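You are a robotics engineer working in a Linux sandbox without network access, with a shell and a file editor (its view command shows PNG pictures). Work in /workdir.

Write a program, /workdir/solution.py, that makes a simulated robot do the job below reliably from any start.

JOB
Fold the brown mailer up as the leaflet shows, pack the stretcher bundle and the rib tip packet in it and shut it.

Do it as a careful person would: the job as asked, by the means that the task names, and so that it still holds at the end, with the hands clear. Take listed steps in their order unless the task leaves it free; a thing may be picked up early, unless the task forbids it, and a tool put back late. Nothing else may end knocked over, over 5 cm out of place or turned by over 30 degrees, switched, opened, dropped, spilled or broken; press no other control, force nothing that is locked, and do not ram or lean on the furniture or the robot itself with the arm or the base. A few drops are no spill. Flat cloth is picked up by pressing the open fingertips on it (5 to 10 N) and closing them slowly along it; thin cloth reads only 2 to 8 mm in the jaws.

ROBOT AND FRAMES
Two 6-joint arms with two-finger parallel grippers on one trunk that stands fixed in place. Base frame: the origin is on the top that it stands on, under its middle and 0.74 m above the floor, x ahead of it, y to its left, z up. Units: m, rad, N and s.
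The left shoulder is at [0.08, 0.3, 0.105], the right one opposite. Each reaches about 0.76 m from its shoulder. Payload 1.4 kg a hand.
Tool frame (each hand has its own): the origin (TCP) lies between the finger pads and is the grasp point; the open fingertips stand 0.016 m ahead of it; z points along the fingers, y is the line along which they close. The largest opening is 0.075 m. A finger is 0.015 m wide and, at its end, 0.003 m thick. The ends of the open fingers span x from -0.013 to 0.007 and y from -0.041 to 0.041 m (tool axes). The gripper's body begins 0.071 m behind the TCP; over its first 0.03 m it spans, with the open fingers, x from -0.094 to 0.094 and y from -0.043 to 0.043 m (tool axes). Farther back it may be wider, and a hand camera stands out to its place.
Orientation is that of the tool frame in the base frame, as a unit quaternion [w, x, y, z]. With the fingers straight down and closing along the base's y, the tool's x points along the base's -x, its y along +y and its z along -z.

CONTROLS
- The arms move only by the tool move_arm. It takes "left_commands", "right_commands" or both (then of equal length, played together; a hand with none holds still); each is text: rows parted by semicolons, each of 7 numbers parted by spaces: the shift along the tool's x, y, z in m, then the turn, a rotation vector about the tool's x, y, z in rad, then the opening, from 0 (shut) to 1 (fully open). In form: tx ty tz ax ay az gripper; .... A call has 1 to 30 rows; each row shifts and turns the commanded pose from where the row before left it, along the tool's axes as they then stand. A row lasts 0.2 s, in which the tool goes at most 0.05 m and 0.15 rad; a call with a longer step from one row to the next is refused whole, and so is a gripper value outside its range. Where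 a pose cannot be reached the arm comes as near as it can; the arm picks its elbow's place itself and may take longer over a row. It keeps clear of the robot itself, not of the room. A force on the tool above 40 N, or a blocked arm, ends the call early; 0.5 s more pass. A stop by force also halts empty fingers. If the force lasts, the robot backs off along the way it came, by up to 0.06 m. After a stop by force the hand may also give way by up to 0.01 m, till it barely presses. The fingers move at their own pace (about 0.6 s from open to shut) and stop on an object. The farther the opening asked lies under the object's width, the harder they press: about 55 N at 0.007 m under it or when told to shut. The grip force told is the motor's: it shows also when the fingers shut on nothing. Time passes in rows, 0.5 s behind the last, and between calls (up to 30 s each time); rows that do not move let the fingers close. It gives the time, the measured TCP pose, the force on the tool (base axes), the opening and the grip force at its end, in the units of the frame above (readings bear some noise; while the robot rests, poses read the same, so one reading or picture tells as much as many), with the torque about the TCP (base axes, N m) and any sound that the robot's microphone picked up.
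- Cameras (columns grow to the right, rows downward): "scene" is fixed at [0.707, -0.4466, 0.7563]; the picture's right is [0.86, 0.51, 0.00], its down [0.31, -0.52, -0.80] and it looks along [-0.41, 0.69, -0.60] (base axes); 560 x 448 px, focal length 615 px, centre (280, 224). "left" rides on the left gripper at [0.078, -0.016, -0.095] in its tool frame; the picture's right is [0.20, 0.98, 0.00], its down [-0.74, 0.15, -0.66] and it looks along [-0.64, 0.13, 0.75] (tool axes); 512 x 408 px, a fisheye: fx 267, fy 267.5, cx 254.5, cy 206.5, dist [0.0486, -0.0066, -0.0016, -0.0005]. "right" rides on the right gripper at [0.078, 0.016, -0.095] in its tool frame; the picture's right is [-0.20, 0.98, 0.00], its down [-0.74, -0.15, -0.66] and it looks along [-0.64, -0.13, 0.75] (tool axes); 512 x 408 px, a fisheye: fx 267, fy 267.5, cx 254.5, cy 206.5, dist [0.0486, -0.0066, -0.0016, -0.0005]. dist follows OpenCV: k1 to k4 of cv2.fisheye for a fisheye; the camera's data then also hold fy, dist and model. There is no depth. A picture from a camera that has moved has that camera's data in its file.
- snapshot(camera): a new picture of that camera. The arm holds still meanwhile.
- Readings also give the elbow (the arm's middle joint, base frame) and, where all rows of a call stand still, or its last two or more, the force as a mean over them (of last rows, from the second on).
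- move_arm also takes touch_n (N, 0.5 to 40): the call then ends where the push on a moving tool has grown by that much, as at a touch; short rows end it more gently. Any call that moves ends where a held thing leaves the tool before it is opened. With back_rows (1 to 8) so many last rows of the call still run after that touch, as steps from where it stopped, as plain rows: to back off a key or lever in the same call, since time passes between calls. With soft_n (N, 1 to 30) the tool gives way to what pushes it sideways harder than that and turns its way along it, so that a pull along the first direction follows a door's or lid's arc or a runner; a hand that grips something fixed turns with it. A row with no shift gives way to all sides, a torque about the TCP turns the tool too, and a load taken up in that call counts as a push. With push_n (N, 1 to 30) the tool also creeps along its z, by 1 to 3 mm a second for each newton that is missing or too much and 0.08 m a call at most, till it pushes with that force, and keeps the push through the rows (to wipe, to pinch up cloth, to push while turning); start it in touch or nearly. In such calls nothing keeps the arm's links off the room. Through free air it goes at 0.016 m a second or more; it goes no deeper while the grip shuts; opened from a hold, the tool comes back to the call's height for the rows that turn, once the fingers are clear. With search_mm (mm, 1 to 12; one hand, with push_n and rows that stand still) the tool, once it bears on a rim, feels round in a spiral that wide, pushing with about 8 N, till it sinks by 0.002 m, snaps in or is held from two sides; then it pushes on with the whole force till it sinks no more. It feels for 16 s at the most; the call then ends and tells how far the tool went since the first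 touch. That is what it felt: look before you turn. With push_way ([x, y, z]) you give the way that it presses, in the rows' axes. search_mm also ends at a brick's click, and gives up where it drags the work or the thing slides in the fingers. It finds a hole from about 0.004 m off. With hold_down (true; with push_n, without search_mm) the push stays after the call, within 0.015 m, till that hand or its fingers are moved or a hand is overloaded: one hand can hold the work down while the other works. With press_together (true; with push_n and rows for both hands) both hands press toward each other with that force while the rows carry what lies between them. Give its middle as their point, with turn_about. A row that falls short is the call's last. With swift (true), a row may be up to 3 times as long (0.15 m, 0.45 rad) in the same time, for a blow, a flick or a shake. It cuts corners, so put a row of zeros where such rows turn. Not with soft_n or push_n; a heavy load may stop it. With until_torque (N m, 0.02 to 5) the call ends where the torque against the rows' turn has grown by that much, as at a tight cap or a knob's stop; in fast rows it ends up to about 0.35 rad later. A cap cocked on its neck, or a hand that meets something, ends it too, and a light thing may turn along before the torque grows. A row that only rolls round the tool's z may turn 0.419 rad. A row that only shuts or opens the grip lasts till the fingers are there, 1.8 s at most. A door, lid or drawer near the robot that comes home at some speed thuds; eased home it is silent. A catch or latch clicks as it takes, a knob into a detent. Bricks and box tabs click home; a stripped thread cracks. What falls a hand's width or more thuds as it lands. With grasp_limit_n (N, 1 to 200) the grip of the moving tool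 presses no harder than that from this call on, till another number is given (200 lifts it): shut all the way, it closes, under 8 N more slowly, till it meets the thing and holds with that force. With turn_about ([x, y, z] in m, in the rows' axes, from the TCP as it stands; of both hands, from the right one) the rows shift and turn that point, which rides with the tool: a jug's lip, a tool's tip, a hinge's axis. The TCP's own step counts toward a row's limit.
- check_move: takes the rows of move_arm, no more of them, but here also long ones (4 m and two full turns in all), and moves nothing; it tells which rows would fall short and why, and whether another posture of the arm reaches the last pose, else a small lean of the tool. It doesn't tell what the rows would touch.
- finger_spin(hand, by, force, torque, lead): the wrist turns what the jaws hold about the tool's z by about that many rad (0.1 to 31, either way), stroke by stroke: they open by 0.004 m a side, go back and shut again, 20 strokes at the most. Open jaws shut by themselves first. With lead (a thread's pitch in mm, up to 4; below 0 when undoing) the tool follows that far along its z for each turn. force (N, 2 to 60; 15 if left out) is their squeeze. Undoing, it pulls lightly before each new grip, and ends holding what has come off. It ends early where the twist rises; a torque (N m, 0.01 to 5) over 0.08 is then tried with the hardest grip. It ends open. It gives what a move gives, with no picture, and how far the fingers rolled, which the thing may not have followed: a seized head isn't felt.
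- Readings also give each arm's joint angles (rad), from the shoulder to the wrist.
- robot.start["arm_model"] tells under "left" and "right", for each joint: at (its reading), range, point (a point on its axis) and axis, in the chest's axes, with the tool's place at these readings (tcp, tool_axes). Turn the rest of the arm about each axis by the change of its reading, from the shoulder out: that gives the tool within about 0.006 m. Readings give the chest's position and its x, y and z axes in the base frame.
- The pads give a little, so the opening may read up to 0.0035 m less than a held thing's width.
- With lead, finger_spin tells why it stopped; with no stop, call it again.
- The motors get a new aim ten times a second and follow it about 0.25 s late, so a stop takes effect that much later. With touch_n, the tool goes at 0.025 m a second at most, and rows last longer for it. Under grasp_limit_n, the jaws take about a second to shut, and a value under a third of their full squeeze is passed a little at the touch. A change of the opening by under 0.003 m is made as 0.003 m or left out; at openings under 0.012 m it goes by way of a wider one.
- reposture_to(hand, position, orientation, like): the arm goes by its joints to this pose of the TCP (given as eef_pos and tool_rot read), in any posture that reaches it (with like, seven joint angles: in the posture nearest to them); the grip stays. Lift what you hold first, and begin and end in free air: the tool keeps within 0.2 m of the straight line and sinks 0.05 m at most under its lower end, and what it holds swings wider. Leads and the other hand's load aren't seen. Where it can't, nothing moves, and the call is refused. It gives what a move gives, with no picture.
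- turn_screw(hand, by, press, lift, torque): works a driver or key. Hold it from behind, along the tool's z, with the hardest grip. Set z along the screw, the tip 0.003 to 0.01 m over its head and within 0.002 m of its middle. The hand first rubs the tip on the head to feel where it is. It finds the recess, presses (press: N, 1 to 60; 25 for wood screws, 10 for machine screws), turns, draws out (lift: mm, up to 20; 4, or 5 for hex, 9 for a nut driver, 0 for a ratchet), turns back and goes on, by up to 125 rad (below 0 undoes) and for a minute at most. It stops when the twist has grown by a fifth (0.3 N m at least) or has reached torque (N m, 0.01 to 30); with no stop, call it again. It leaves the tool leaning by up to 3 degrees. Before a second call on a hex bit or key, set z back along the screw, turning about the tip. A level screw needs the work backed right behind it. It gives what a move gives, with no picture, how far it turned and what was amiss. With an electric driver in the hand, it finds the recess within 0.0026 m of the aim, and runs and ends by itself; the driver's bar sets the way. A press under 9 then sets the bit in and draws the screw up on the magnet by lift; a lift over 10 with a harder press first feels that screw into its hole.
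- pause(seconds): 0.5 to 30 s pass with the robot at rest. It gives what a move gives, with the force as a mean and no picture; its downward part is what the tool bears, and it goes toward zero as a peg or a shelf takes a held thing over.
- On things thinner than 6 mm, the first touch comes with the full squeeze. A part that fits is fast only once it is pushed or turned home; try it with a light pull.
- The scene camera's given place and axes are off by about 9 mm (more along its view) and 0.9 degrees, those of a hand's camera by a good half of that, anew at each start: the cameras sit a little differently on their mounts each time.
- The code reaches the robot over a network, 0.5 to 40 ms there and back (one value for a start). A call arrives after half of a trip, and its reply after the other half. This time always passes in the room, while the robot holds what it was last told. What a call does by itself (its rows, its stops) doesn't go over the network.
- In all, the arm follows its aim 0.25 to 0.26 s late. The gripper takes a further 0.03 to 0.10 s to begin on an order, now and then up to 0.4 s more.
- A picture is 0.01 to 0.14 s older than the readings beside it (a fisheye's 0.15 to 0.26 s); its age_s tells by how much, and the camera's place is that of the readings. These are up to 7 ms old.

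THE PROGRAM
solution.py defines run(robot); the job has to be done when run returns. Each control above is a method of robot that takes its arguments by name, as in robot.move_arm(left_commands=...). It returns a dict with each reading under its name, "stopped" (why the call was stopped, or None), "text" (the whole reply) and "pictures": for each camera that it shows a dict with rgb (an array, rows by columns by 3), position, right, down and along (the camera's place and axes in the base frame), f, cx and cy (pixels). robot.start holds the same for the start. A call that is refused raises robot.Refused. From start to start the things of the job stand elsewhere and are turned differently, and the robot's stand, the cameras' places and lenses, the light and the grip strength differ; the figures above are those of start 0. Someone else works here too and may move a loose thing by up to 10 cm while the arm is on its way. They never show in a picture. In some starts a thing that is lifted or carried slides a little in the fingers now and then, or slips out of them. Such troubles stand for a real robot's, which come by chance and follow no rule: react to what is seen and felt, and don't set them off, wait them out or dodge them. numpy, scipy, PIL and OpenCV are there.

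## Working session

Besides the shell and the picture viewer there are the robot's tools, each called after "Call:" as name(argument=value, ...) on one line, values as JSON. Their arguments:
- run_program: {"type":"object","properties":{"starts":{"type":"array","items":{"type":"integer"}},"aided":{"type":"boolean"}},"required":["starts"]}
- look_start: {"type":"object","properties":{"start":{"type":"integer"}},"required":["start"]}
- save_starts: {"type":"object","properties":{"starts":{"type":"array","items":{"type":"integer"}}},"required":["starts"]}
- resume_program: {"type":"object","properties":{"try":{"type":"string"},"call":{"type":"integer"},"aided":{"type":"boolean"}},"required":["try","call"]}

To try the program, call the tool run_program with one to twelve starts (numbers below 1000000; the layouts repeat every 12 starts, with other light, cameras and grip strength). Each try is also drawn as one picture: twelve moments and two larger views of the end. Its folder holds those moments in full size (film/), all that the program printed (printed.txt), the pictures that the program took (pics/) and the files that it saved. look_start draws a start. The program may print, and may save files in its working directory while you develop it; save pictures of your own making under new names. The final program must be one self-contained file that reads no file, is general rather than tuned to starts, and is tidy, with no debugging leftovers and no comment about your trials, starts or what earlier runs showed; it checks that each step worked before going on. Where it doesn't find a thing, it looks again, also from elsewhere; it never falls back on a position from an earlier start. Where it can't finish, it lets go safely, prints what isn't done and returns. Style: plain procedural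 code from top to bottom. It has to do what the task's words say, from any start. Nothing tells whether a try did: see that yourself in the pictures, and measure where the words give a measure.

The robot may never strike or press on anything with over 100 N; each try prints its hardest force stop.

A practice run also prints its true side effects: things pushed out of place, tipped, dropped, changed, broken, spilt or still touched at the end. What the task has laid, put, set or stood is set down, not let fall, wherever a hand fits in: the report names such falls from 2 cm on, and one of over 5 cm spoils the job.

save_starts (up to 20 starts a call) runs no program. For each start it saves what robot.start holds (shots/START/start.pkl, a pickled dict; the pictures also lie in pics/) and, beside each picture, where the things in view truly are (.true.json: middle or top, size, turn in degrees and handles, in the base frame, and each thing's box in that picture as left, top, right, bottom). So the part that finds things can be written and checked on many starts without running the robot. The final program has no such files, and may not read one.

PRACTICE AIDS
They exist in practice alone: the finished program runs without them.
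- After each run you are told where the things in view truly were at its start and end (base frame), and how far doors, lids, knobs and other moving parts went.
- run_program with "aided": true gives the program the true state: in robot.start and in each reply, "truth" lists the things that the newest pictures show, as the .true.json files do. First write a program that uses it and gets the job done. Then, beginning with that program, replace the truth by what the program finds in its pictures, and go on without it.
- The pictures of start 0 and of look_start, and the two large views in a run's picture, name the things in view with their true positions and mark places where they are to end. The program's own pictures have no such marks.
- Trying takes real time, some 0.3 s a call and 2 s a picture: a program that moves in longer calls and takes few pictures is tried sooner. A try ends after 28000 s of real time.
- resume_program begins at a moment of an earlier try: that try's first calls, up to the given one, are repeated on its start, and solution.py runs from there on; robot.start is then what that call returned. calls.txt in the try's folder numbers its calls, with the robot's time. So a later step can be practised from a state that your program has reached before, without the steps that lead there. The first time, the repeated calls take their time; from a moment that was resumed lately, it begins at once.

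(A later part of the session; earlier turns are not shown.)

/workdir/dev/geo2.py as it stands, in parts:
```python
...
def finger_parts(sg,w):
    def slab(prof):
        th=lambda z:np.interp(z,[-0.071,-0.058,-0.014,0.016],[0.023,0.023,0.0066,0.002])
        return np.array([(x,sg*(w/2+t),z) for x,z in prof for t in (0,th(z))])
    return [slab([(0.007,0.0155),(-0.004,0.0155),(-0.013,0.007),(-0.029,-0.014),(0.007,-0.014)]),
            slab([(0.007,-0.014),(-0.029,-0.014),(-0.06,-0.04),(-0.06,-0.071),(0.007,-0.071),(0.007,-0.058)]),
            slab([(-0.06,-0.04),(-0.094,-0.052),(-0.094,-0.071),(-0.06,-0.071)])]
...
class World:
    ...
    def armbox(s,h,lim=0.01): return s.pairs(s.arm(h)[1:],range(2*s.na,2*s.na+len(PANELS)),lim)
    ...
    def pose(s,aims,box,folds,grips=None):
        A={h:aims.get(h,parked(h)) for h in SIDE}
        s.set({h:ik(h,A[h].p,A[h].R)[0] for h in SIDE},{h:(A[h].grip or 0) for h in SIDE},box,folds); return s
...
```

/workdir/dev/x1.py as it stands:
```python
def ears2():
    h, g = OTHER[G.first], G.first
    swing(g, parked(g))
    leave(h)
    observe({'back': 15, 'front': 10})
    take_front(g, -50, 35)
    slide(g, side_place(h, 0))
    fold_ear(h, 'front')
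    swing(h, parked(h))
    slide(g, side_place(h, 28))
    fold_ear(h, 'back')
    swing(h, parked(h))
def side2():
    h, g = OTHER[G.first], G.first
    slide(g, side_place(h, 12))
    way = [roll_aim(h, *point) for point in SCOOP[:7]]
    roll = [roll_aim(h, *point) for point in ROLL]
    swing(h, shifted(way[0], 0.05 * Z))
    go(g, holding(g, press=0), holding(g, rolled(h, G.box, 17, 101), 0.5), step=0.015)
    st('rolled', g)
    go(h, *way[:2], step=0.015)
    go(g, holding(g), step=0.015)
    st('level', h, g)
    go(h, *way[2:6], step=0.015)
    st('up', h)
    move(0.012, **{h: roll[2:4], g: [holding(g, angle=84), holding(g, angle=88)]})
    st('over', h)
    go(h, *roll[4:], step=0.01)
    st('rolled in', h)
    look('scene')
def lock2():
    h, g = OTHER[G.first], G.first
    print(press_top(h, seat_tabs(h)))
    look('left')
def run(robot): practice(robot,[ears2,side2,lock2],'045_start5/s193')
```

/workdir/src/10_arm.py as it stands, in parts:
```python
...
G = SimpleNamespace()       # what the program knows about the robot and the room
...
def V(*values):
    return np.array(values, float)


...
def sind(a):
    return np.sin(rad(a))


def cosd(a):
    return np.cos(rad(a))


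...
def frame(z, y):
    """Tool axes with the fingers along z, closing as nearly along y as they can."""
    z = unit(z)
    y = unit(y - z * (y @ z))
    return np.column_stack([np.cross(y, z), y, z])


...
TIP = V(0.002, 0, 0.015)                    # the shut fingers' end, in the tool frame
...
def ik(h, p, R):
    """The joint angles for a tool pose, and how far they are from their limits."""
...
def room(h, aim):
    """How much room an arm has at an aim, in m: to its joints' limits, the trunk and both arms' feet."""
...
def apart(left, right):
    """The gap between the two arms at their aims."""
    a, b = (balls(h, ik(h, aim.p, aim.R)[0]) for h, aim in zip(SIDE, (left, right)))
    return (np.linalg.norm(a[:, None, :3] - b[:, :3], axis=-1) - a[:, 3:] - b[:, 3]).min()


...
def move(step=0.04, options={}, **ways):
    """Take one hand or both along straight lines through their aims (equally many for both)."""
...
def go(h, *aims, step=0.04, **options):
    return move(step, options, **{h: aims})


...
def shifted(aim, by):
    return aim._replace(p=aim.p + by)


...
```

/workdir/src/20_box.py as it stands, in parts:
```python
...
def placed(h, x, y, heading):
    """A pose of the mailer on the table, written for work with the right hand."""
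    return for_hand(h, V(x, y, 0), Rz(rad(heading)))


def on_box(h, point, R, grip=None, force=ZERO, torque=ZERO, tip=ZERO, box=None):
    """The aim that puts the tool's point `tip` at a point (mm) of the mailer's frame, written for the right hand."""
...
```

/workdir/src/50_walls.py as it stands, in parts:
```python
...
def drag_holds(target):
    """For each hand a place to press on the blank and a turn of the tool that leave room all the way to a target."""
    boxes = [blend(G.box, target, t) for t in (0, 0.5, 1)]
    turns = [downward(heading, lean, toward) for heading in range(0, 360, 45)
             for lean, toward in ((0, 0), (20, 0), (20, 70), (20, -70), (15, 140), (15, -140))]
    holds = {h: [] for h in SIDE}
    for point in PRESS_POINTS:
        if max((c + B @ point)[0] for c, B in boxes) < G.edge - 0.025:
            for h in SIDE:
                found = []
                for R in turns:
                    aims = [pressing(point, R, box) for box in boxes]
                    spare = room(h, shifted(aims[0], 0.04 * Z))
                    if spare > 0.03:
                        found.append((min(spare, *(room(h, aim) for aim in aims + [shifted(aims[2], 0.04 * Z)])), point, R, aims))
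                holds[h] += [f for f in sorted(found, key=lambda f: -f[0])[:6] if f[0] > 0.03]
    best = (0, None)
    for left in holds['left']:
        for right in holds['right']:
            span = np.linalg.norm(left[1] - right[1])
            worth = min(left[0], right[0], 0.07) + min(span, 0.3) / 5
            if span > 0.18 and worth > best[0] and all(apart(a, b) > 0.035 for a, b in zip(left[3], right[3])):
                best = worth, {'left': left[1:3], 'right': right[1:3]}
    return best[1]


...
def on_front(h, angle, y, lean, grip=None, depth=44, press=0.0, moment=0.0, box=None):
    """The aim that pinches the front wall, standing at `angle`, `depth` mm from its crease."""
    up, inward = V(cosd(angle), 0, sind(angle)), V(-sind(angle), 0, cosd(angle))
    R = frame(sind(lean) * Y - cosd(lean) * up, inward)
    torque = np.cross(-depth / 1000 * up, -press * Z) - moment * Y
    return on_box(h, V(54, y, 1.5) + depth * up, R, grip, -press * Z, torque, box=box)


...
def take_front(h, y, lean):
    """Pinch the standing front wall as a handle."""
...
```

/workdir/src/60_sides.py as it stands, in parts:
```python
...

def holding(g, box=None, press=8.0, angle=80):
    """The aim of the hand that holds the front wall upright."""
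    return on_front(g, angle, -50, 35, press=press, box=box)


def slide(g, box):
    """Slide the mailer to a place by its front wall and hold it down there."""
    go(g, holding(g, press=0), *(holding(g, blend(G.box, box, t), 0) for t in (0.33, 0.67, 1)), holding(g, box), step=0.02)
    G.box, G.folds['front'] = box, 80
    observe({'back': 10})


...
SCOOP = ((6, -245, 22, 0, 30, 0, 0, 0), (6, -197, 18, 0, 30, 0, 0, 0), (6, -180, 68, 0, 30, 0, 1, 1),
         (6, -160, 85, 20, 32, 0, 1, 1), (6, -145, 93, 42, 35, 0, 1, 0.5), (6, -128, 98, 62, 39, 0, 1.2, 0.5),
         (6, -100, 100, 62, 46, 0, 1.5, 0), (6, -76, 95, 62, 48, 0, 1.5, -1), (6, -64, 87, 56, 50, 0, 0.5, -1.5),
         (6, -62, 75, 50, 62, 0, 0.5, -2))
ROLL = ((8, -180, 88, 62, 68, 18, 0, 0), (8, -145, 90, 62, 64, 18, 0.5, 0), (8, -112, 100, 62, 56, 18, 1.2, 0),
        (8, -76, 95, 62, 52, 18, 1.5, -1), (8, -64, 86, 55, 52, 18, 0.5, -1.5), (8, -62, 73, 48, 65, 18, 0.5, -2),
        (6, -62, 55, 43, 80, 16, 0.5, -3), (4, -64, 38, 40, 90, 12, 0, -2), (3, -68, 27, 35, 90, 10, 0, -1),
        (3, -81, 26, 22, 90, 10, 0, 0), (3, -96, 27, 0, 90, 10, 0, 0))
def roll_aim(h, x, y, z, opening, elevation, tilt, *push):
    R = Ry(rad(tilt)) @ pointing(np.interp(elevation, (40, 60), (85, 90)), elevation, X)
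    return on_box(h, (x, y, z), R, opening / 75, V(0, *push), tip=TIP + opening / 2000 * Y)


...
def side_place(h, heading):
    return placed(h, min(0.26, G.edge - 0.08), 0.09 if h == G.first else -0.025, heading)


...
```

Call:
resume_program(try="045_start5", call=193, aided=true)

```text
start 5: the program ran to its end; ended at 480 s after 31 calls; force stops 0; side effects: spares box front is still touched; picture: runs/046_start5/film.png
truly, at the start (base frame, m): brown mailer middle [0.166, 0.118, 0.002], turned 87.0 degrees; stretcher bundle middle [0.071, 0.634, 0.018], turned 77.0 degrees; brown mailer inside top [0.162, 0.118, 0.003], turned 87.0 degrees; rib tip packet middle [0.034, 0.496, 0.019], turned -12.0 degrees; brown mailer right front ear middle [0.258, 0.234, 0.002], turned to -0.0 degrees (shut 90.0, open 0.0); brown mailer right inner wall middle [0.178, 0.319, 0.002], turned to 0.0 degrees (shut 90.0, open 0.0); brown mailer right wall top middle [0.176, 0.285, 0.002], turned to 0.0 degrees (shut 90.0, open 0.0); brown mailer right outer wall middle [0.174, 0.25, 0.002], turned to -0.0 degrees (shut 90.0, open 0.0); brown mailer front wall middle [0.251, 0.113, 0.002], turned to 0.0 degrees (shut 90.0, open 0.0); brown mailer right back ear middle [0.09, 0.244, 0.002], turned to 0.0 degrees (shut 90.0, open 0.0); brown mailer left inner wall middle [0.154, -0.084, 0.002], turned to 0.0 degrees (shut 90.0, open 0.0); brown mailer left front ear middle [0.243, -0.008, 0.002], turned to -0.0 degrees (shut 90.0, open 0.0); brown mailer left wall top middle [0.156, -0.049, 0.002], turned to 0.0 degrees (shut 90.0, open 0.0); brown mailer back wall middle [0.081, 0.123, 0.002], turned to -0.0 degrees (shut 90.0, open 0.0); brown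 mailer left outer wall middle [0.158, -0.015, 0.002], turned to -0.0 degrees (shut 90.0, open 0.0); brown mailer right lid wing middle [0.004, 0.24, 0.002], turned to 0.0 degrees (shut 90.0, open 0.0)
truly, at the end (base frame, m): brown mailer middle [0.228, 0.022, 0.009], turned 77.0 degrees; stretcher bundle middle [0.071, 0.634, 0.018], turned 77.0 degrees; brown mailer inside top [0.224, 0.023, 0.011], turned 77.0 degrees; rib tip packet middle [0.034, 0.496, 0.019], turned -12.0 degrees; brown mailer front wall middle [0.285, 0.009, 0.032], turned to 88.6 degrees (shut 90.0, open 0.0); brown mailer left front ear middle [0.24, -0.081, 0.035], turned to 89.5 degrees (shut 90.0, open 0.0); brown mailer left wall top middle [0.215, -0.075, 0.072], turned to 82.6 degrees (shut 90.0, open 0.0); brown mailer left outer wall middle [0.21, -0.077, 0.041], turned to 89.6 degrees (shut 90.0, open 0.0); brown mailer left back ear middle [0.18, -0.067, 0.044], turned to 89.5 degrees (shut 90.0, open 0.0); brown mailer right inner wall middle [0.274, 0.218, 0.014], turned to 1.1 degrees (shut 90.0, open 0.0); brown mailer back wall middle [0.179, 0.033, 0.049], turned to 88.2 degrees (shut 90.0, open 0.0); brown mailer lid middle [0.188, 0.031, 0.132], turned to -0.6 degrees (shut 90.0, open 0.0); brown mailer right wall top middle [0.266, 0.185, 0.011], turned to 1.0 degrees (shut 90.0, open 0.0); brown mailer left lid wing middle [0.163, -0.079, 0.132], turned to 0.4 degrees (shut 90.0, open 0.0); brown mailer right front ear middle [0.286, 0.114, 0.035], turned to 77.3 degrees (shut 90.0, open 0.0); brown mailer right outer wall middle [0.258, 0.151, 0.01], turned to 1.7 degrees (shut 90.0, open 0.0)
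truly, parts that move: brown mailer right front ear turns from 90 (shut) to 0 (open) degrees: -0 at the start, -6.2 to 146.2 on the way, 77.3 at the end; brown mailer right inner wall turns from 90 (shut) to 0 (open) degrees: 0 at the start, 0 to 1.2 on the way, 1.1 at the end; brown mailer right wall top turns from 90 (shut) to 0 (open) degrees: 0 at the start, 0 to 1.1 on the way, 1 at the end; brown mailer right outer wall turns from 90 (shut) to 0 (open) degrees: -0 at the start, -0 to 1.7 on the way, 1.7 at the end; brown mailer front wall turns from 90 (shut) to 0 (open) degrees: 0 at the start, 0 to 88.6 on the way, 88.6 at the end; brown mailer right back ear turns from 90 (shut) to 0 (open) degrees: 0 at the start, -1.9 to 124.5 on the way, 64.5 at the end; brown mailer left inner wall turns from 90 (shut) to 0 (open) degrees: 0 at the start, 0 to 112 on the way, 96.7 at the end; brown mailer left front ear turns from 90 (shut) to 0 (open) degrees: -0 at the start, -0 to 90.3 on the way, 89.5 at the end
   see: err [2 0 1] [-1  0  2] fw-7 Rfe-6 Rbe-7 Row-43 Rwt-54 Riw-95
201 front taken box 264,25,0 th -26 |fw=88 bw=87 Lfe=-6 Rfe=90 Rbe=90 Row=90 Rwt=83 Riw=97 | r tip [ 54 -42  38] err [3 1 6] 1deg w2.4
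   see: err [ 1  6 -4] [ 0 -5  1] fw-8
206 at ear box 228,24,5 th -2 pitch 5 roll 0 |fw=88 bw=88 Lfe=-6 Rfe=90 Rbe=90 Row=90 Rwt=83 Riw=97 | l tip [ 90 127  23] err [3 3 5] 1deg w0.0
207 ear box 223,22,5 th 1 pitch 5 roll 0 |fw=88 bw=88 Lfe=117 Rfe=90 Rbe=90 Row=90 Rwt=83 Riw=97 | l tip [ 45 100  21] err [ 8 -2  2] 1deg w0.0
208 ear box 226,21,6 th -1 pitch 6 roll -0 |fw=88 bw=88 Lfe=146 Rfe=90 Rbe=90 Row=90 Rwt=83 Riw=97 | l tip [42 84 17] err [ 1 18  0] 4deg w0.0
   see: err [ 2  3 -1] [ 0 -1  1] Lfe+8
   see: err [-2  4 -7] [-4 -4  4] fw-8
216 at ear box 229,28,8 th -27 pitch 5 roll 1 |fw=88 bw=88? Lfe=77 Rfe=90 Rbe=90 Row=90 Rwt=83 Riw=97 | l tip [-87 128  20] err [1 4 1] 1deg w0.0
217 ear box 230,27,8 th -28 pitch 6 roll 1 |fw=88 bw=88? Lfe=77 Lbe=85 Rfe=90 Rbe=90 Row=90 Rwt=83 Riw=97 | l tip [-33 103  17] err [-3  1 -2] 0deg w0.0
218 ear box 217,22,8 th -23 pitch 7 roll 1 |fw=89 bw=88 Lfe=77 Lbe=124 Llw=5 Rfe=90 Rbe=90 Row=90 Rwt=83 Riw=97 | l tip [-32  84  14] err [-5  8 -5] 2deg w0.0
   see: err [5 2 1] [ 1 -2 -1] 
221 == ears2 done box 219,23,7 th -25 pitch 7 roll 0 |fw=89 bw=88 Lfe=77 Lbe=64 Rfe=90 Rbe=90 Row=90 Rwt=83 Riw=97
   see: err [ 2  4 -7] [-2 -8  1] fw-9 bw+4
  ! 224 left hand out of reach, approached as far as the arm can row 15 (row 15: joint 4 at its end (1 is at the shoulder); short by 0.025 m and 0.122 rad)
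Traceback (most recent call last):
  File "solution.py", line 1136, in practice
    D.tag=getattr(step,'__name__',''); step()
                                       ~~~~^^
  File "solution.py", line 1166, in side2
    swing(h, shifted(way[0], 0.05 * Z))
    ~~~~~^^^^^^^^^^^^^^^^^^^^^^^^^^^^^^
  File "solution.py", line 257, in swing
    play({h: track})
    ~~~~^^^^^^^^^^^^
  File "solution.py", line 227, in play
    raise Failed('a move ended early: %s' % trouble)
<run_path>.Failed: a move ended early: row 15 (row 15: joint 4 at its end (1 is at the shoulder); short by 0.025 m and 0.122 rad)

224 FAILED box 217,25,8 th -13 pitch 9 roll -0 |fw=89 bw=88 Lfe=77 Lbe=64? Rfe=90 Rbe=90 Row=90 Rwt=83 Riw=97 | l tip [ -4 271  69] err [0 0 0] 0deg w0.0 | r tip [ 53 -42  37] err [0 0 4] 1deg w2.4
```

```bash
cd /workdir && cat > dev/w4.py <<'E'
from geo2 import *
h='left'; g='right'; G.first='right'; G.edge=0.295
G.folds={'front':89,'back':88}
for x in (0.215,0.26):
  for y in (-0.05,-0.025,0.0,0.03):
    out=[]
    for th in (12,16,20,24,28):
        G.box=placed(h,x,y,th); way=[roll_aim(h,*p) for p in SCOOP[:6]]; way.append(shifted(way[0],0.04*Z)); w2=[roll_aim(h,*p) for p in ROLL[2:]]
        H=holding(g,angle=89)
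        out.append('th%d sc%d ro%d a%d h%d'%(th,1000*min(room(h,a) for a in way),1000*min(room(h,a) for a in w2),1000*min(apart(a,H) for a in w2),1000*room(g,H)))
    print(x,y,' | '.join(out))
E
cd dev && python3 w4.py
```

```text
0.215 -0.05 th12 sc-3 ro40 a36 h120 | th16 sc-15 ro31 a36 h110 | th20 sc-28 ro20 a36 h101 | th24 sc-43 ro9 a36 h93 | th28 sc-59 ro-2 a36 h87
0.215 -0.025 th12 sc7 ro49 a36 h103 | th16 sc2 ro41 a36 h93 | th20 sc-11 ro28 a36 h83 | th24 sc-26 ro16 a36 h75 | th28 sc-44 ro2 a36 h68
0.215 0.0 th12 sc12 ro60 a36 h87 | th16 sc22 ro51 a36 h77 | th20 sc7 ro37 a36 h67 | th24 sc-9 ro22 a36 h57 | th28 sc-28 ro7 a36 h49
0.215 0.03 th12 sc18 ro70 a34 h69 | th16 sc38 ro62 a36 h60 | th20 sc32 ro46 a36 h50 | th24 sc13 ro30 a36 h40 | th28 sc-8 ro12 a36 h30
0.26 -0.05 th12 sc-13 ro25 a36 h154 | th16 sc-30 ro11 a36 h143 | th20 sc-49 ro-2 a36 h133 | th24 sc-71 ro-16 a36 h124 | th28 sc-96 ro-31 a36 h116
0.26 -0.025 th12 sc6 ro34 a36 h138 | th16 sc-11 ro20 a36 h129 | th20 sc-31 ro4 a36 h118 | th24 sc-53 ro-11 a36 h108 | th28 sc-79 ro-28 a36 h99
0.26 0.0 th12 sc27 ro44 a36 h124 | th16 sc8 ro28 a36 h114 | th20 sc-12 ro11 a36 h104 | th24 sc-36 ro-6 a36 h94 | th28 sc-62 ro-25 a36 h84
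0.26 0.03 th12 sc57 ro48 a36 h109 | th16 sc35 ro37 a36 h98 | th20 sc12 ro18 a36 h89 | th24 sc-13 ro-1 a36 h79 | th28 sc-42 ro-23 a36 h68
```

```bash
cd /workdir && python3 - <<'E'
import re
s=open('src/60_sides.py').read()
s=s.replace('''def holding(g, box=None, press=8.0, angle=80):
    """The aim of the hand that holds the front wall upright."""
    return on_front(g, angle, -50, 35, press=press, box=box)''','''def holding(g, box=None, press=8.0, angle=None):
    """The aim of the hand that holds the front wall upright."""
    return on_front(g, angle or G.held, -50, 35, press=press, box=box)''')
s=s.replace("G.box, G.folds['front'] = box, 80\n","G.box, G.folds['front'] = box, G.held\n")
s=s.replace("0.09 if h == G.first else -0.025","0.09 if h == G.first else 0.03")
s=s.replace("    take_front(g, -50, 35)\n","    take_front(g, -50, 35)\n    G.held = 80\n")
open('src/60_sides.py','w').write(s)
s=open('dev/x1.py').read()
s=s.replace("    take_front(g, -50, 35)\n","    take_front(g, -50, 35)\n    G.held = 89\n")
s=s.replace("side_place(h, 12)","side_place(h, 15)").replace("0.05 * Z","0.04 * Z")
s=s.replace("    move(0.012, **{h: roll[2:4], g: [holding(g, angle=84), holding(g, angle=88)]})\n","    go(h, *roll[2:4], step=0.012)\n")
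open('dev/x1.py','w').write(s)
E
dev/mk dev/x1.py
```

```text
(no output)
```

Call:
resume_program(try="045_start5", call=193, aided=true)

```text
start 5: the program ran to its end; ended at 509 s after 47 calls; force stops 0; side effects: spares box front is still touched; picture: runs/047_start5/film.png
truly, at the start (base frame, m): brown mailer middle [0.166, 0.118, 0.002], turned 87.0 degrees; stretcher bundle middle [0.071, 0.634, 0.018], turned 77.0 degrees; brown mailer inside top [0.162, 0.118, 0.003], turned 87.0 degrees; rib tip packet middle [0.034, 0.496, 0.019], turned -12.0 degrees; brown mailer right front ear middle [0.258, 0.234, 0.002], turned to -0.0 degrees (shut 90.0, open 0.0); brown mailer right inner wall middle [0.178, 0.319, 0.002], turned to 0.0 degrees (shut 90.0, open 0.0); brown mailer right wall top middle [0.176, 0.285, 0.002], turned to 0.0 degrees (shut 90.0, open 0.0); brown mailer right outer wall middle [0.174, 0.25, 0.002], turned to -0.0 degrees (shut 90.0, open 0.0); brown mailer front wall middle [0.251, 0.113, 0.002], turned to 0.0 degrees (shut 90.0, open 0.0); brown mailer right back ear middle [0.09, 0.244, 0.002], turned to 0.0 degrees (shut 90.0, open 0.0); brown mailer left inner wall middle [0.154, -0.084, 0.002], turned to 0.0 degrees (shut 90.0, open 0.0); brown mailer left front ear middle [0.243, -0.008, 0.002], turned to -0.0 degrees (shut 90.0, open 0.0); brown mailer left wall top middle [0.156, -0.049, 0.002], turned to 0.0 degrees (shut 90.0, open 0.0); brown mailer back wall middle [0.081, 0.123, 0.002], turned to -0.0 degrees (shut 90.0, open 0.0); brown mailer left outer wall middle [0.158, -0.015, 0.002], turned to -0.0 degrees (shut 90.0, open 0.0); brown mailer right lid wing middle [0.004, 0.24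, 0.002], turned to 0.0 degrees (shut 90.0, open 0.0)
truly, at the end (base frame, m): brown mailer middle [0.227, -0.029, 0.002], turned 75.0 degrees; stretcher bundle middle [0.071, 0.634, 0.018], turned 77.0 degrees; brown mailer inside top [0.224, -0.028, 0.003], turned 75.0 degrees; rib tip packet middle [0.034, 0.496, 0.019], turned -12.0 degrees; brown mailer right front ear middle [0.284, 0.063, 0.032], turned to 76.3 degrees (shut 90.0, open 0.0); brown mailer front wall middle [0.28, -0.043, 0.033], turned to 90.0 degrees (shut 90.0, open 0.0); brown mailer right back ear middle [0.224, 0.083, 0.033], turned to 68.4 degrees (shut 90.0, open 0.0); brown mailer left front ear middle [0.231, -0.131, 0.032], turned to 89.5 degrees (shut 90.0, open 0.0); brown mailer left inner wall middle [0.203, -0.119, 0.035], turned to 96.9 degrees (shut 90.0, open 0.0); brown mailer left wall top middle [0.202, -0.123, 0.065], turned to 82.4 degrees (shut 90.0, open 0.0); brown mailer right outer wall middle [0.262, 0.099, 0.004], turned to 5.0 degrees (shut 90.0, open 0.0); brown mailer left outer wall middle [0.201, -0.126, 0.033], turned to 89.6 degrees (shut 90.0, open 0.0); brown mailer right inner wall middle [0.272, 0.136, 0.044], turned to 0.3 degrees (shut 90.0, open 0.0); brown mailer right lid wing middle [0.2, 0.096, 0.117], turned to 1.4 degrees (shut 90.0, open 0.0); brown mailer right wall top middle [0.271, 0.13, 0.011], turned to 74.3 degrees (shut 90.0, open 0.0); brown mailer left back ear middle [0.171, -0.115, 0.033], turned to 89.5 degrees (shut 90.0, open 0.0)
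truly, parts that move: brown mailer right front ear turns from 90 (shut) to 0 (open) degrees: -0 at the start, -6.2 to 145 on the way, 76.3 at the end; brown mailer right inner wall turns from 90 (shut) to 0 (open) degrees: 0 at the start, 0 to 9.9 on the way, 0.3 at the end; brown mailer right wall top turns from 90 (shut) to 0 (open) degrees: 0 at the start, 0 to 104.5 on the way, 74.3 at the end; brown mailer right outer wall turns from 90 (shut) to 0 (open) degrees: -0 at the start, -0 to 18.1 on the way, 5 at the end; brown mailer front wall turns from 90 (shut) to 0 (open) degrees: 0 at the start, 0 to 90.5 on the way, 90 at the end; brown mailer right back ear turns from 90 (shut) to 0 (open) degrees: 0 at the start, -1.3 to 135.9 on the way, 68.4 at the end; brown mailer left inner wall turns from 90 (shut) to 0 (open) degrees: 0 at the start, 0 to 96.9 on the way, 96.9 at the end; brown mailer left front ear turns from 90 (shut) to 0 (open) degrees: -0 at the start, -0 to 89.5 on the way, 89.5 at the end
wt=82 Riw=97 | l tip [ 10 198  15] err [ 1  2 -3] 0deg w0.0 | r tip [ 52 -43  36] err [-1  1  4] 1deg w2.4
227 up box 216,-26,0 th -15 |fw=89 bw=89? Lfe=76 Lbe=69 Low=15 Lwt=57 Liw=8 Rfe=90 Rbe=90 Row=90 Rwt=82 Riw=97 | l tip [ 13 149  73] err [ 4  3 -1] 1deg w61.9
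228 over box 216,-26,0 th -15 |fw=89 bw=89? Lfe=77 Lbe=70 Low=18 Lwt=104 Liw=10 Rfe=90 Rbe=90 Row=90 Rwt=82 Riw=97 | l tip [ 10 107  73] err [ 6  7 -3] 3deg w61.9
229 rolled in box 216,-26,0 th -15 |fw=89 bw=89? Lfe=89 Lbe=68 Low=5 Lwt=76 Rfe=90 Rbe=90 Row=90 Rwt=82 Riw=97 | l tip [ 4 98 33] err [-1  3  6] 1deg w2.1
230 == side2 done box 216,-26,0 th -15 |fw=89 bw=89? Lfe=89 Lbe=68 Low=5 Lwt=75 Rfe=90 Rbe=90 Row=90 Rwt=82 Riw=97
231 squeezed box 216,-26,0 th -15 |fw=89 bw=89? Lfe=89 Lbe=68 Low=5 Lwt=74 Rfe=90 Rbe=90 Row=90 Rwt=82 Riw=97 | l tip [ 4 98 33] err [-1  3  5] 1deg w2.1
233 rubbed box 216,-26,0 th -15 |fw=90 bw=89? Lfe=89 Lbe=68 Low=5 Lwt=74 Rfe=90 Rbe=90 Row=90 Rwt=82 Riw=97 | l tip [ 5 99 27] err [0 4 0] 1deg w2.4
235 eased box 216,-26,0 th -15 |fw=90 bw=89? Lfe=85 Lbe=68 Low=5 Lwt=74 Rfe=90 Rbe=90 Row=90 Rwt=82 Riw=97 | l tip [ 3 98 30] err [-2  3  3] 1deg w10.5
236 opened box 216,-26,0 th -15 |fw=90 bw=89? Lfe=76 Lbe=68 Low=5 Lwt=74 Rfe=90 Rbe=90 Row=90 Rwt=82 Riw=97 | l tip [ 2 99 29] err [-3  4  2] 1deg w22.4
239 touch box 216,-26,0 th -15 |fw=90 bw=89? Lfe=76 Lbe=68 Low=5 Lwt=74 Rfe=90 Rbe=90 Row=90 Rwt=82 Riw=97 | l tip [ 9 97 60] err [-1 -1 -1] 1deg w0.0
  ! 240 left hand out of reach, approached as far as the arm can row 1 (row 1: the arm would meet the other arm; short by 0.016 m and 0.017 rad)
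                                 ~~~~^^
  File "solution.py", line 1183, in lock2
    print(press_top(h, seat_tabs(h)))
          ~~~~~~~~~^^^^^^^^^^^^^^^^^
  File "solution.py", line 1026, in press_top
    go(h, on_top(y, 63, push), on_top(y, 63, push), step=0.005)
    ~~^^^^^^^^^^^^^^^^^^^^^^^^^^^^^^^^^^^^^^^^^^^^^^^^^^^^^^^^^
  File "solution.py", line 246, in go
    return move(step, options, **{h: aims})
  File "solution.py", line 242, in move
    return play(tracks, **options)
  File "solution.py", line 227, in play
    raise Failed('a move ended early: %s' % trouble)
<run_path>.Failed: a move ended early: row 1 (row 1: the arm would meet the other arm; short by 0.016 m and 0.017 rad)

240 FAILED box 216,-26,0 th -15 |fw=90 bw=89? Lfe=76 Lbe=68 Low=5 Lwt=74 Rfe=90 Rbe=90 Row=90 Rwt=82 Riw=97 | l tip [10 95 48] err [0 0 0] 0deg w0.0 | r tip [ 53 -43  36] err [-1  2  4] 1deg w2.4
```

```bash
cd /workdir && sed 's/Rfe=90 Rbe=90 Row=90 Rwt=8. Riw=97//' runs/047_start5/printed.txt | head -20; grep -h " ear " runs/026_start5/printed.txt
```

```text
   see: err [2 0 1] [-1  0  2] fw-7 Rfe-6 Rbe-7 Row-43 Rwt-54 Riw-95
201 front taken box 263,25,0 th -26 |fw=88 bw=87 Lfe=-6  | r tip [ 54 -42  38] err [2 1 5] 1deg w2.4
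   see: err [-1  3 -3] [-2  0  2] 
206 at ear box 219,-18,3 th 0 pitch -0 roll 2 |fw=90 bw=88 Lfe=-6  | l tip [ 88 126  25] err [2 0 5] 1deg w0.0
207 ear box 213,-23,2 th 3 |fw=90 bw=88 Lfe=110  | l tip [ 48 106  24] err [10  1  2] 2deg w0.0
208 ear box 220,-25,0 th 0 |fw=90 bw=88 Lfe=145  | l tip [41 86 23] err [ 5 14 -1] 3deg w0.0
   see: err [5 2 3] [ 2  0 -1] Lfe+9
   see: err [2 0 0] [ 0 -1  1] 
215 at ear box 219,-25,0 th -27 |fw=90 bw=88? Lfe=76  | l tip [-84 128  19] err [3 3 1] 1deg w0.0
216 ear box 220,-25,0 th -27 |fw=90 bw=88? Lfe=76 Lbe=92  | l tip [-28 100  19] err [-1 -1  1] 1deg w0.0
217 ear box 213,-28,2 th -23 |fw=90 bw=89 Lfe=76 Lbe=136 Llw=2  | l tip [-34  78  10] err [-4  8 -6] 2deg w0.0
   see: err [1 1 0] [0 0 1] 
220 == ears2 done box 215,-28,0 th -25 |fw=90 bw=89 Lfe=76 Lbe=68 
   see: err [2 1 0] [0 0 1] 
224 rolled box 216,-30,27 th -16 pitch 1 roll 15 |fw=90 bw=89 Lfe=76? Lbe=68?  | r tip [ 55 -44  37] err [2 1 3] 1deg w2.4
226 level box 217,-27,0 th -15 |fw=90 bw=89 Lfe=76 Lbe=68 Low=11 Lwt=9 Liw=8  | l tip [ 10 198  15] err [ 1  2 -3] 0deg w0.0 | r tip [ 52 -43  36] err [-1  1  4] 1deg w2.4
227 up box 216,-26,0 th -15 |fw=89 bw=89? Lfe=76 Lbe=69 Low=15 Lwt=57 Liw=8  | l tip [ 13 149  73] err [ 4  3 -1] 1deg w61.9
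228 over box 216,-26,0 th -15 |fw=89 bw=89? Lfe=77 Lbe=70 Low=18 Lwt=104 Liw=10  | l tip [ 10 107  73] err [ 6  7 -3] 3deg w61.9
229 rolled in box 216,-26,0 th -15 |fw=89 bw=89? Lfe=89 Lbe=68 Low=5 Lwt=76  | l tip [ 4 98 33] err [-1  3  6] 1deg w2.1
230 == side2 done box 216,-26,0 th -15 |fw=89 bw=89? Lfe=89 Lbe=68 Low=5 Lwt=75 
143 at ear box 228,89,0 th 7 |fw=83 bw=71 Lfe=-6 Rfe=-6 | r tip [  91 -122   24] err [2 2 6] 1deg w0.0
144 ear box 226,89,0 th 6 |fw=83 bw=71 Lfe=-6 Rfe=114 | r tip [ 40 -94  25] err [8 7 6] 3deg w0.0
145 ear box 228,88,0 th 8 |fw=82 bw=71 Lfe=-6 Rfe=160 | r tip [ 45 -73  23] err [  6 -10   5] 2deg w0.0
151 at ear box 231,83,2 th 27 |fw=83 bw=70 Lfe=-6 Rfe=84 | r tip [ -90 -127   23] err [ 3 -3  4] 1deg w0.0
152 ear box 233,85,0 th 28 |fw=83 bw=84 Lfe=-6 Rfe=84 Rbe=79 | r tip [ -41 -104   21] err [-4 -3 -2] 1deg w0.0
153 ear box 232,85,0 th 28 |fw=83 bw=62 Lfe=-6 Rfe=84 Rbe=162 | r tip [-52 -65  19] err [-5 -1 -2] 1deg w0.0
```

```bash
cd /workdir
cat > dev/w5.py <<'E'
from geo2 import *
import itertools,sys
def surf():
    P=[]
    for sg in (1,-1):
        for Q in finger_parts(sg,0):
            H=ConvexHull(Q)
            for t in H.simplices:
                for i,j in ((0,1),(1,2),(0,2)):
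                    a,b=Q[t[i]],Q[t[j]]; n=max(2,int(np.linalg.norm(a-b)/0.003)); P.append(np.linspace(a,b,n))
    return np.unique(np.vstack(P).round(4),axis=0)
FP=surf()
def orient(hd,el,ro):
    z=V(cosd(el)*cosd(hd),cosd(el)*sind(hd),-sind(el)); side=V(sind(hd),-cosd(hd),0); up=np.cross(side,z)
    return frame(z,np.cross(cosd(ro)*up+sind(ro)*side,z))
def contact(wall,a,R,r,zt):
    """tip point (mm) so that the finger just touches the ear at angle a; contact radius,height"""
    s=1 if wall=='front' else -1
    out,ahead=V(-s*sind(a),-cosd(a),0),V(-s*cosd(a),sind(a),0)
    Q=(FP-TIP)@R.T*1000; u=Q@out+r; v=Q[:,2]+zt; w=Q@ahead
    ok=(u>0)&(u<48)&(v>3)&(v<np.interp(u,(0,29,48),(61,59,43.5)))
    i=np.argmax(np.where(ok,w,-1e9)); 
    return V(s*54,-97.3,zt)+r*out-(w[i]+1.5)*ahead,u[i],v[i],w[i]
if __name__=='__main__':
    W=World(); h='right'; g='left'; G.first='right'; G.edge=0.295; W.edge=0.3; G.held=89
    wall=sys.argv[1]; res=[]
    B0=placed(h,0.24,0.06,10)
    for hd,el,ro in itertools.product(range(50,141,15),(25,35,45,55,65),range(-180,180,30)):
        R=orient(hd,el,ro); row=[]
        for a in (0,45,90,130,168):
            p,u,v,w=contact(wall,a,R,34,30)
            G.box=B0; aim=on_box(h,p,R,0.0,tip=TIP)
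            q,m=ik(h,aim.p,aim.R)
            row.append((a,p,u,v,w))
        if min(r[2] for r in row[2:])<27: continue
        # collisions of hand only (independent of the arm): use world with any ik
        gaps=[]
        for a,p,u,v,w in row:
            aim=on_box(h,p,R,0.0,tip=TIP); F={'front':89,'back':89,'right '+wall+' ear':a}
            if wall=='back': F['right front ear']=88
            W.pose({h:aim},G.box,F)
            d=[x[0] for x in W.armbox(h,0.02) if x[2]!='right '+wall+' ear' and x[1][2:4] in('f0','f1','f2','pl','ca','st','j6') and not (x[1][2:4]=='f0' and x[2]==wall)]
            gaps.append(min(d+[20]))
        if min(gaps[2:])<3: continue
        best={}
        for x,y in ((0.215,0.03),(0.215,0.09),(0.26,0.03),(0.26,0.09)):
            c=[]
            for th in range(-20,41,5):
                G.box=placed(h,x,y,th); A=[on_box(h,r[1],R,0.0,tip=TIP) for r in row]
                c.append((min(min(room(h,a) for a in A),room(g,holding(g)),min(apart(a,holding(g)) for a in A[2:])+0.015),th))
            best[x,y]=max(c)
        res.append((min(b[0] for b in best.values()),hd,el,ro,[int(r[2]) for r in row],gaps,[(int(1000*b[0]),b[1]) for b in best.values()]))
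    for r in sorted(res,reverse=True)[:22]: print(r[1:])
E
cd dev && (python3 w5.py front > /tmp/f.txt & python3 w5.py back > /tmp/b.txt; wait); cat /tmp/f.txt; echo; cat /tmp/b.txt
```

```text
(65, 65, 0, [42, 23, 32, 32, 40], [20, 20, 13, 11, 7], [(-7, 5), (-14, 35), (-19, 0), (-19, 25)])
(80, 65, 0, [45, 26, 33, 36, 42], [18, 20, 20, 20, 8], [(-14, 0), (-17, 35), (-22, 0), (-22, 25)])
(95, 65, 30, [43, 19, 27, 28, 39], [20, 16, 12, 16, 3], [(-16, -10), (-14, 20), (-25, -20), (-18, 5)])
(80, 45, 0, [47, 33, 36, 33, 36], [20, 20, 20, 20, 6], [(-29, 25), (-19, 0), (-23, 30), (-22, -5)])
(65, 65, 150, [37, 32, 32, 35, 38], [20, 20, 11, 15, 5], [(-29, 30), (-28, 10), (-25, 35), (-31, 5)])
(80, 55, 0, [47, 30, 36, 34, 39], [20, 20, 20, 20, 7], [(-27, -5), (-20, 15), (-32, 35), (-28, 5)])
(65, 55, 150, [40, 32, 32, 35, 38], [20, 20, 11, 9, 7], [(-26, 25), (-36, 40), (-17, 30), (-33, 30)])
(80, 35, 0, [46, 34, 35, 34, 34], [20, 20, 14, 11, 5], [(-27, 25), (-39, -10), (-22, 25), (-30, 20)])
(80, 55, -180, [42, 31, 35, 34, 37], [20, 20, 20, 20, 4], [(-25, 25), (-39, 40), (-21, 30), (-29, 20)])
(80, 65, -180, [39, 31, 35, 34, 37], [20, 20, 20, 20, 5], [(-31, 25), (-39, 40), (-23, 30), (-50, 15)])
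(80, 55, -150, [46, 39, 32, 31, 35], [20, 20, 14, 4, 5], [(-43, 40), (-64, 40), (-26, 35), (-48, 40)])
(95, 25, -90, [46, 45, 29, 31, 34], [20, 20, 19, 4, 4], [(-102, -15), (-49, -5), (-82, -20), (-36, -10)])

(140, 55, 60, [16, 37, 39, 44, 29], [-22, 13, 10, 12, 10], [(-34, -15), (-31, 35), (-48, 20), (-41, 30)])
(140, 45, 30, [46, 33, 40, 37, 37], [-15, 13, 15, 4, 10], [(-51, 15), (-26, -10), (-52, -5), (-36, -20)])
(140, 55, -150, [37, 42, 34, 33, 36], [15, 20, 15, 6, 10], [(-30, 15), (-29, 40), (-26, 15), (-54, 15)])
```

```bash
cd /workdir/dev && cat > w6.py <<'E'
from w5 import *
h='right'; g='left'; G.first='right'; G.edge=0.295; G.held=89
for wall,hd,el,ro in (('front',80,45,0),('front',80,35,0),('front',65,65,0),('front',80,55,-180),('front',90,40,-30),('back',110,35,90),('back',120,45,120),('back',100,30,90)):
    R=orient(hd,el,ro); row=[(a,*contact(wall,a,R,34,30)) for a in (0,45,90,130,168)]
    print(wall,hd,el,ro,[(r[1].round().astype(int).tolist(),int(r[2]),int(r[3])) for r in row])
    for th in (-15,0,15,30):
        G.box=placed(h,0.215,0.06,th); A=[on_box(h,r[1],R,0.0,tip=TIP) for r in row]
        print('   ',th,[jm(h,a) for a in A],[int(1000*apart(a,holding(g))) for a in A],int(1000*room(g,holding(g))))
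E
python3 w6.py
```

```text
front 80 45 0 [([63, -131, 30], 47, 42), ([35, -126, 30], 33, 53), ([20, -104, 30], 36, 46), ([23, -81, 30], 33, 46), ([40, -65, 30], 36, 50)]
    -15 ['J3:23/r4', 'J3:21/r-5', 'J3:23/r9', 'J3:27/r32', 'J3:31/r52'] [-62, -50, -62, -55, -52] 131
    0 ['J3:34/r63', 'J3:30/r41', 'J3:30/r42', 'J3:33/r60', 'J3:38/r83'] [-83, -72, -70, -44, -37] 87
    15 ['J5:48/r134', 'J3:44/r106', 'J3:41/r96', 'J3:43/r106', 'J3:48/r128'] [-49, -60, -66, -76, -62] 47
    30 ['J4:43/r190', 'J5:44/r180', 'J5:45/r162', 'J5:46/r164', 'J5:47/r182'] [-63, -53, -45, -68, -66] 10
front 80 35 0 [([62, -131, 30], 46, 39), ([34, -125, 30], 34, 46), ([20, -103, 30], 35, 34), ([24, -80, 30], 34, 34), ([42, -65, 30], 34, 46)]
    -15 ['J3:13/r-27', 'J3:11/r-38', 'J3:13/r-23', 'J3:17/r0', 'J3:20/r19'] [-61, -47, -53, -57, -46] 131
    0 ['J3:25/r37', 'J3:21/r13', 'J3:20/r13', 'J3:23/r31', 'J3:28/r54'] [-61, -67, -68, -66, -85] 87
    15 ['J5:38/r118', 'J3:37/r89', 'J3:34/r76', 'J3:36/r85', 'J3:40/r106'] [-40, -50, -54, -54, -48] 47
    30 ['J5:33/r146', 'J5:33/r147', 'J5:34/r151', 'J5:36/r154', 'J5:36/r161'] [-68, -55, -48, -50, -59] 10
front 65 65 0 [([65, -131, 30], 42, 44), ([38, -129, 30], 23, 59), ([20, -112, 30], 32, 54), ([18, -87, 30], 32, 54), ([36, -66, 30], 40, 47)]
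    -15 ['J3:42/r41', 'J3:41/r34', 'J3:43/r46', 'J3:48/r71', 'J3:53/r94'] [-26, -51, -74, -64, -53] 131
    0 ['J3:50/r86', 'J3:46/r65', 'J3:46/r64', 'J3:51/r83', 'J4:56/r110'] [-31, -13, -28, -32, -41] 87
    15 ['J4:50/r145', 'J4:52/r119', 'J4:53/r108', 'J4:54/r117', 'J4:53/r142'] [-51, -40, -24, -14, -34] 47
    30 ['J4:42/r186', 'J4:45/r182', 'J4:47/r164', 'J4:48/r164', 'J4:47/r182'] [-74, -67, -47, -28, -28] 10
front 80 55 -180 [([62, -131, 30], 42, 46), ([34, -125, 30], 31, 32), ([20, -103, 30], 35, 32), ([24, -80, 30], 34, 32), ([42, -65, 30], 37, 32)]
    -15 ['J6:-37/r-164', 'J6:-46/r-204', 'J6:-54/r-235', 'J6:-55/r-240', 'J6:-52/r-227'] [-52, -45, -47, -40, -40] 131
    0 ['J6:-12/r-54', 'J6:-17/r-77', 'J6:-25/r-111', 'J6:-29/r-129', 'J6:-29/r-128'] [-63, -68, -68, -67, -77] 87
    15 ['J6:6/r30', 'J6:4/r19', 'J6:-1/r-8', 'J6:-7/r-31', 'J6:-8/r-38'] [-42, -50, -54, -55, -50] 47
    30 ['J6:23/r100', 'J6:22/r97', 'J6:17/r77', 'J6:12/r55', 'J6:9/r42'] [-66, -53, -46, -48, -57] 10
front 90 40 -30 [([69, -131, 30], 36, 51), ([37, -128, 30], 42, 47), ([20, -103, 30], 35, 34), ([25, -79, 30], 37, 34), ([40, -66, 30], 1, 57)]
    -15 ['J3:18/r-12', 'J3:15/r-28', 'J3:17/r-13', 'J3:21/r11', 'J3:24/r29'] [-65, -47, -47, -52, -50] 131
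    0 ['J3:31/r57', 'J3:25/r27', 'J3:24/r25', 'J3:28/r44', 'J3:32/r64'] [-68, -67, -68, -70, -70] 87
    15 ['J6:16/r72', 'J6:19/r86', 'J6:28/r90', 'J6:34/r100', 'J6:35/r118'] [-41, -54, -60, -59, -69] 47
    30 ['J6:-4/r-19', 'J6:-4/r-17', 'J6:3/r13', 'J6:9/r42', 'J6:12/r54'] [-69, -54, -46, -48, -51] 10
back 110 35 90 [([-91, -131, 30], 47, 40), ([-40, -131, 30], 47, 39), ([-20, -102, 30], 39, 31), ([-25, -79, 30], 29, 31), ([-40, -65, 30], 32, 31)]
    -15 ['J3:5/r-44', 'J3:12/r-7', 'J3:19/r26', 'J3:21/r39', 'J3:21/r39'] [-29, -54, -63, -64, -82] 131
    0 ['J3:21/r-6', 'J3:33/r12', 'J5:34/r47', 'J5:35/r65', 'J3:36/r71'] [-56, -44, -42, -43, -45] 87
    15 ['J5:33/r4', 'J4:33/r51', 'J5:33/r81', 'J5:33/r88', 'J5:33/r83'] [-32, -45, -60, -61, -55] 47
    30 ['J4:15/r63', 'J4:9/r42', 'J4:11/r51', 'J4:16/r73', 'J4:21/r94'] [-49, -71, -78, -79, -76] 10
back 120 45 120 [([-105, -131, 30], 43, 46), ([-39, -131, 30], 46, 32), ([-20, -102, 30], 39, 28), ([-24, -80, 30], 31, 32), ([-41, -65, 30], 34, 32)]
    -15 ['J3:13/r-14', 'J3:23/r34', 'J3:30/r68', 'J3:32/r76', 'J3:31/r55'] [-39, -70, -69, -65, -68] 131
    0 ['J3:27/r28', 'J3:41/r49', 'J5:43/r84', 'J5:43/r102', 'J5:43/r99'] [-64, -53, -50, -49, -79] 87
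    15 ['J4:34/r22', 'J4:27/r76', 'J4:28/r108', 'J4:32/r117', 'J4:36/r114'] [-44, -55, -69, -70, -69] 47
    30 ['J4:17/r59', 'J4:9/r40', 'J4:9/r40', 'J4:12/r54', 'J4:16/r72'] [-50, -79, -82, -82, -42] 10
back 100 30 90 [([-82, -131, 30], 47, 38), ([-38, -129, 30], 46, 36), ([-20, -101, 30], 39, 31), ([-25, -79, 30], 30, 31), ([-40, -65, 30], 33, 31)]
    -15 ['J3:-3/r-78', 'J3:2/r-47', 'J3:7/r-15', 'J3:10/r-2', 'J3:10/r0'] [-8, -32, -46, -50, -49] 131
    0 ['J3:11/r-7', 'J3:21/r9', 'J3:26/r42', 'J3:25/r60', 'J3:23/r54'] [-45, -44, -37, -36, -41] 87
    15 ['J5:28/r-2', 'J5:28/r38', 'J5:28/r66', 'J5:28/r74', 'J5:29/r70'] [-30, -32, -44, -45, -39] 47
    30 ['J4:20/r52', 'J4:17/r76', 'J4:22/r97', 'J4:28/r113', 'J5:28/r100'] [-40, -58, -66, -66, -61] 10
```

```bash
cd /workdir/dev && sed -i 's/apart(a,holding(g))/apart(holding(g),a)/' w5.py w6.py && (python3 w5.py front > /tmp/f.txt & python3 w5.py back > /tmp/b.txt; wait); cat /tmp/f.txt; echo; cat /tmp/b.txt; python3 w6.py | tail -15
```

```text
(80, 45, 0, [47, 33, 36, 33, 36], [20, 20, 20, 20, 6], [(50, 15), (50, 0), (50, 5), (50, 20)])
(80, 35, 0, [46, 34, 35, 34, 34], [20, 20, 14, 11, 5], [(62, 15), (49, 5), (71, 15), (71, 15)])
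(80, 55, 0, [47, 30, 36, 34, 39], [20, 20, 20, 20, 7], [(29, 15), (29, 15), (29, 5), (29, 15)])
(65, 65, 150, [37, 32, 32, 35, 38], [20, 20, 11, 15, 5], [(36, 25), (22, 20), (36, 15), (36, 20)])
(65, 55, 150, [40, 32, 32, 35, 38], [20, 20, 11, 9, 7], [(50, 20), (22, 20), (60, 30), (52, 25)])
(95, 65, 30, [43, 19, 27, 28, 39], [20, 16, 12, 16, 3], [(15, -10), (15, 5), (15, 0), (15, 20)])
(65, 65, 0, [42, 23, 32, 32, 40], [20, 20, 13, 11, 7], [(10, 0), (10, 15), (10, 5), (10, 20)])
(80, 65, 0, [45, 26, 33, 36, 42], [18, 20, 20, 20, 8], [(9, -15), (9, 15), (9, 15), (9, 15)])
(80, 65, -180, [39, 31, 35, 34, 37], [20, 20, 20, 20, 5], [(27, 25), (-1, 30), (32, 35), (32, 30)])
(80, 55, -180, [42, 31, 35, 34, 37], [20, 20, 20, 20, 4], [(37, 25), (-1, 30), (58, 30), (40, 30)])
(80, 55, -150, [46, 39, 32, 31, 35], [20, 20, 14, 4, 5], [(-22, 40), (-64, 40), (-1, 40), (-42, 40)])
(95, 25, -90, [46, 45, 29, 31, 34], [20, 20, 19, 4, 4], [(-102, -15), (-49, -5), (-82, -20), (-35, -15)])

(140, 55, -150, [37, 42, 34, 33, 36], [15, 20, 15, 6, 10], [(51, 15), (49, 10), (51, 10), (51, 15)])
(140, 45, 30, [46, 33, 40, 37, 37], [-15, 13, 15, 4, 10], [(34, 10), (34, -15), (34, 5), (34, 10)])
(140, 55, 60, [16, 37, 39, 44, 29], [-22, 13, 10, 12, 10], [(11, 25), (11, -15), (11, -5), (11, 15)])
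back 110 35 90 [([-91, -131, 30], 47, 40), ([-40, -131, 30], 47, 39), ([-20, -102, 30], 39, 31), ([-25, -79, 30], 29, 31), ([-40, -65, 30], 32, 31)]
    -15 ['J3:5/r-44', 'J3:12/r-7', 'J3:19/r26', 'J3:21/r39', 'J3:21/r39'] [148, 143, 116, 94, 81] 131
    0 ['J3:21/r-6', 'J3:33/r12', 'J5:34/r47', 'J5:35/r65', 'J3:36/r71'] [148, 143, 116, 94, 81] 87
    15 ['J5:33/r4', 'J4:33/r51', 'J5:33/r81', 'J5:33/r88', 'J5:33/r83'] [148, 143, 116, 94, 81] 47
    30 ['J4:15/r63', 'J4:9/r42', 'J4:11/r51', 'J4:16/r73', 'J4:21/r94'] [148, 143, 116, 94, 81] 10
back 120 45 120 [([-105, -131, 30], 43, 46), ([-39, -131, 30], 46, 32), ([-20, -102, 30], 39, 28), ([-24, -80, 30], 31, 32), ([-41, -65, 30], 34, 32)]
    -15 ['J3:13/r-14', 'J3:23/r34', 'J3:30/r68', 'J3:32/r76', 'J3:31/r55'] [138, 144, 119, 96, 75] 131
    0 ['J3:27/r28', 'J3:41/r49', 'J5:43/r84', 'J5:43/r102', 'J5:43/r99'] [147, 146, 119, 99, 85] 87
    15 ['J4:34/r22', 'J4:27/r76', 'J4:28/r108', 'J4:32/r117', 'J4:36/r114'] [153, 146, 119, 99, 85] 47
    30 ['J4:17/r59', 'J4:9/r40', 'J4:9/r40', 'J4:12/r54', 'J4:16/r72'] [153, 146, 119, 99, 85] 10
back 100 30 90 [([-82, -131, 30], 47, 38), ([-38, -129, 30], 46, 36), ([-20, -101, 30], 39, 31), ([-25, -79, 30], 30, 31), ([-40, -65, 30], 33, 31)]
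    -15 ['J3:-3/r-78', 'J3:2/r-47', 'J3:7/r-15', 'J3:10/r-2', 'J3:10/r0'] [170, 162, 136, 115, 103] 131
    0 ['J3:11/r-7', 'J3:21/r9', 'J3:26/r42', 'J3:25/r60', 'J3:23/r54'] [170, 162, 136, 115, 103] 87
    15 ['J5:28/r-2', 'J5:28/r38', 'J5:28/r66', 'J5:28/r74', 'J5:29/r70'] [170, 162, 136, 115, 103] 47
    30 ['J4:20/r52', 'J4:17/r76', 'J4:22/r97', 'J4:28/r113', 'J5:28/r100'] [170, 162, 136, 115, 103] 10
```

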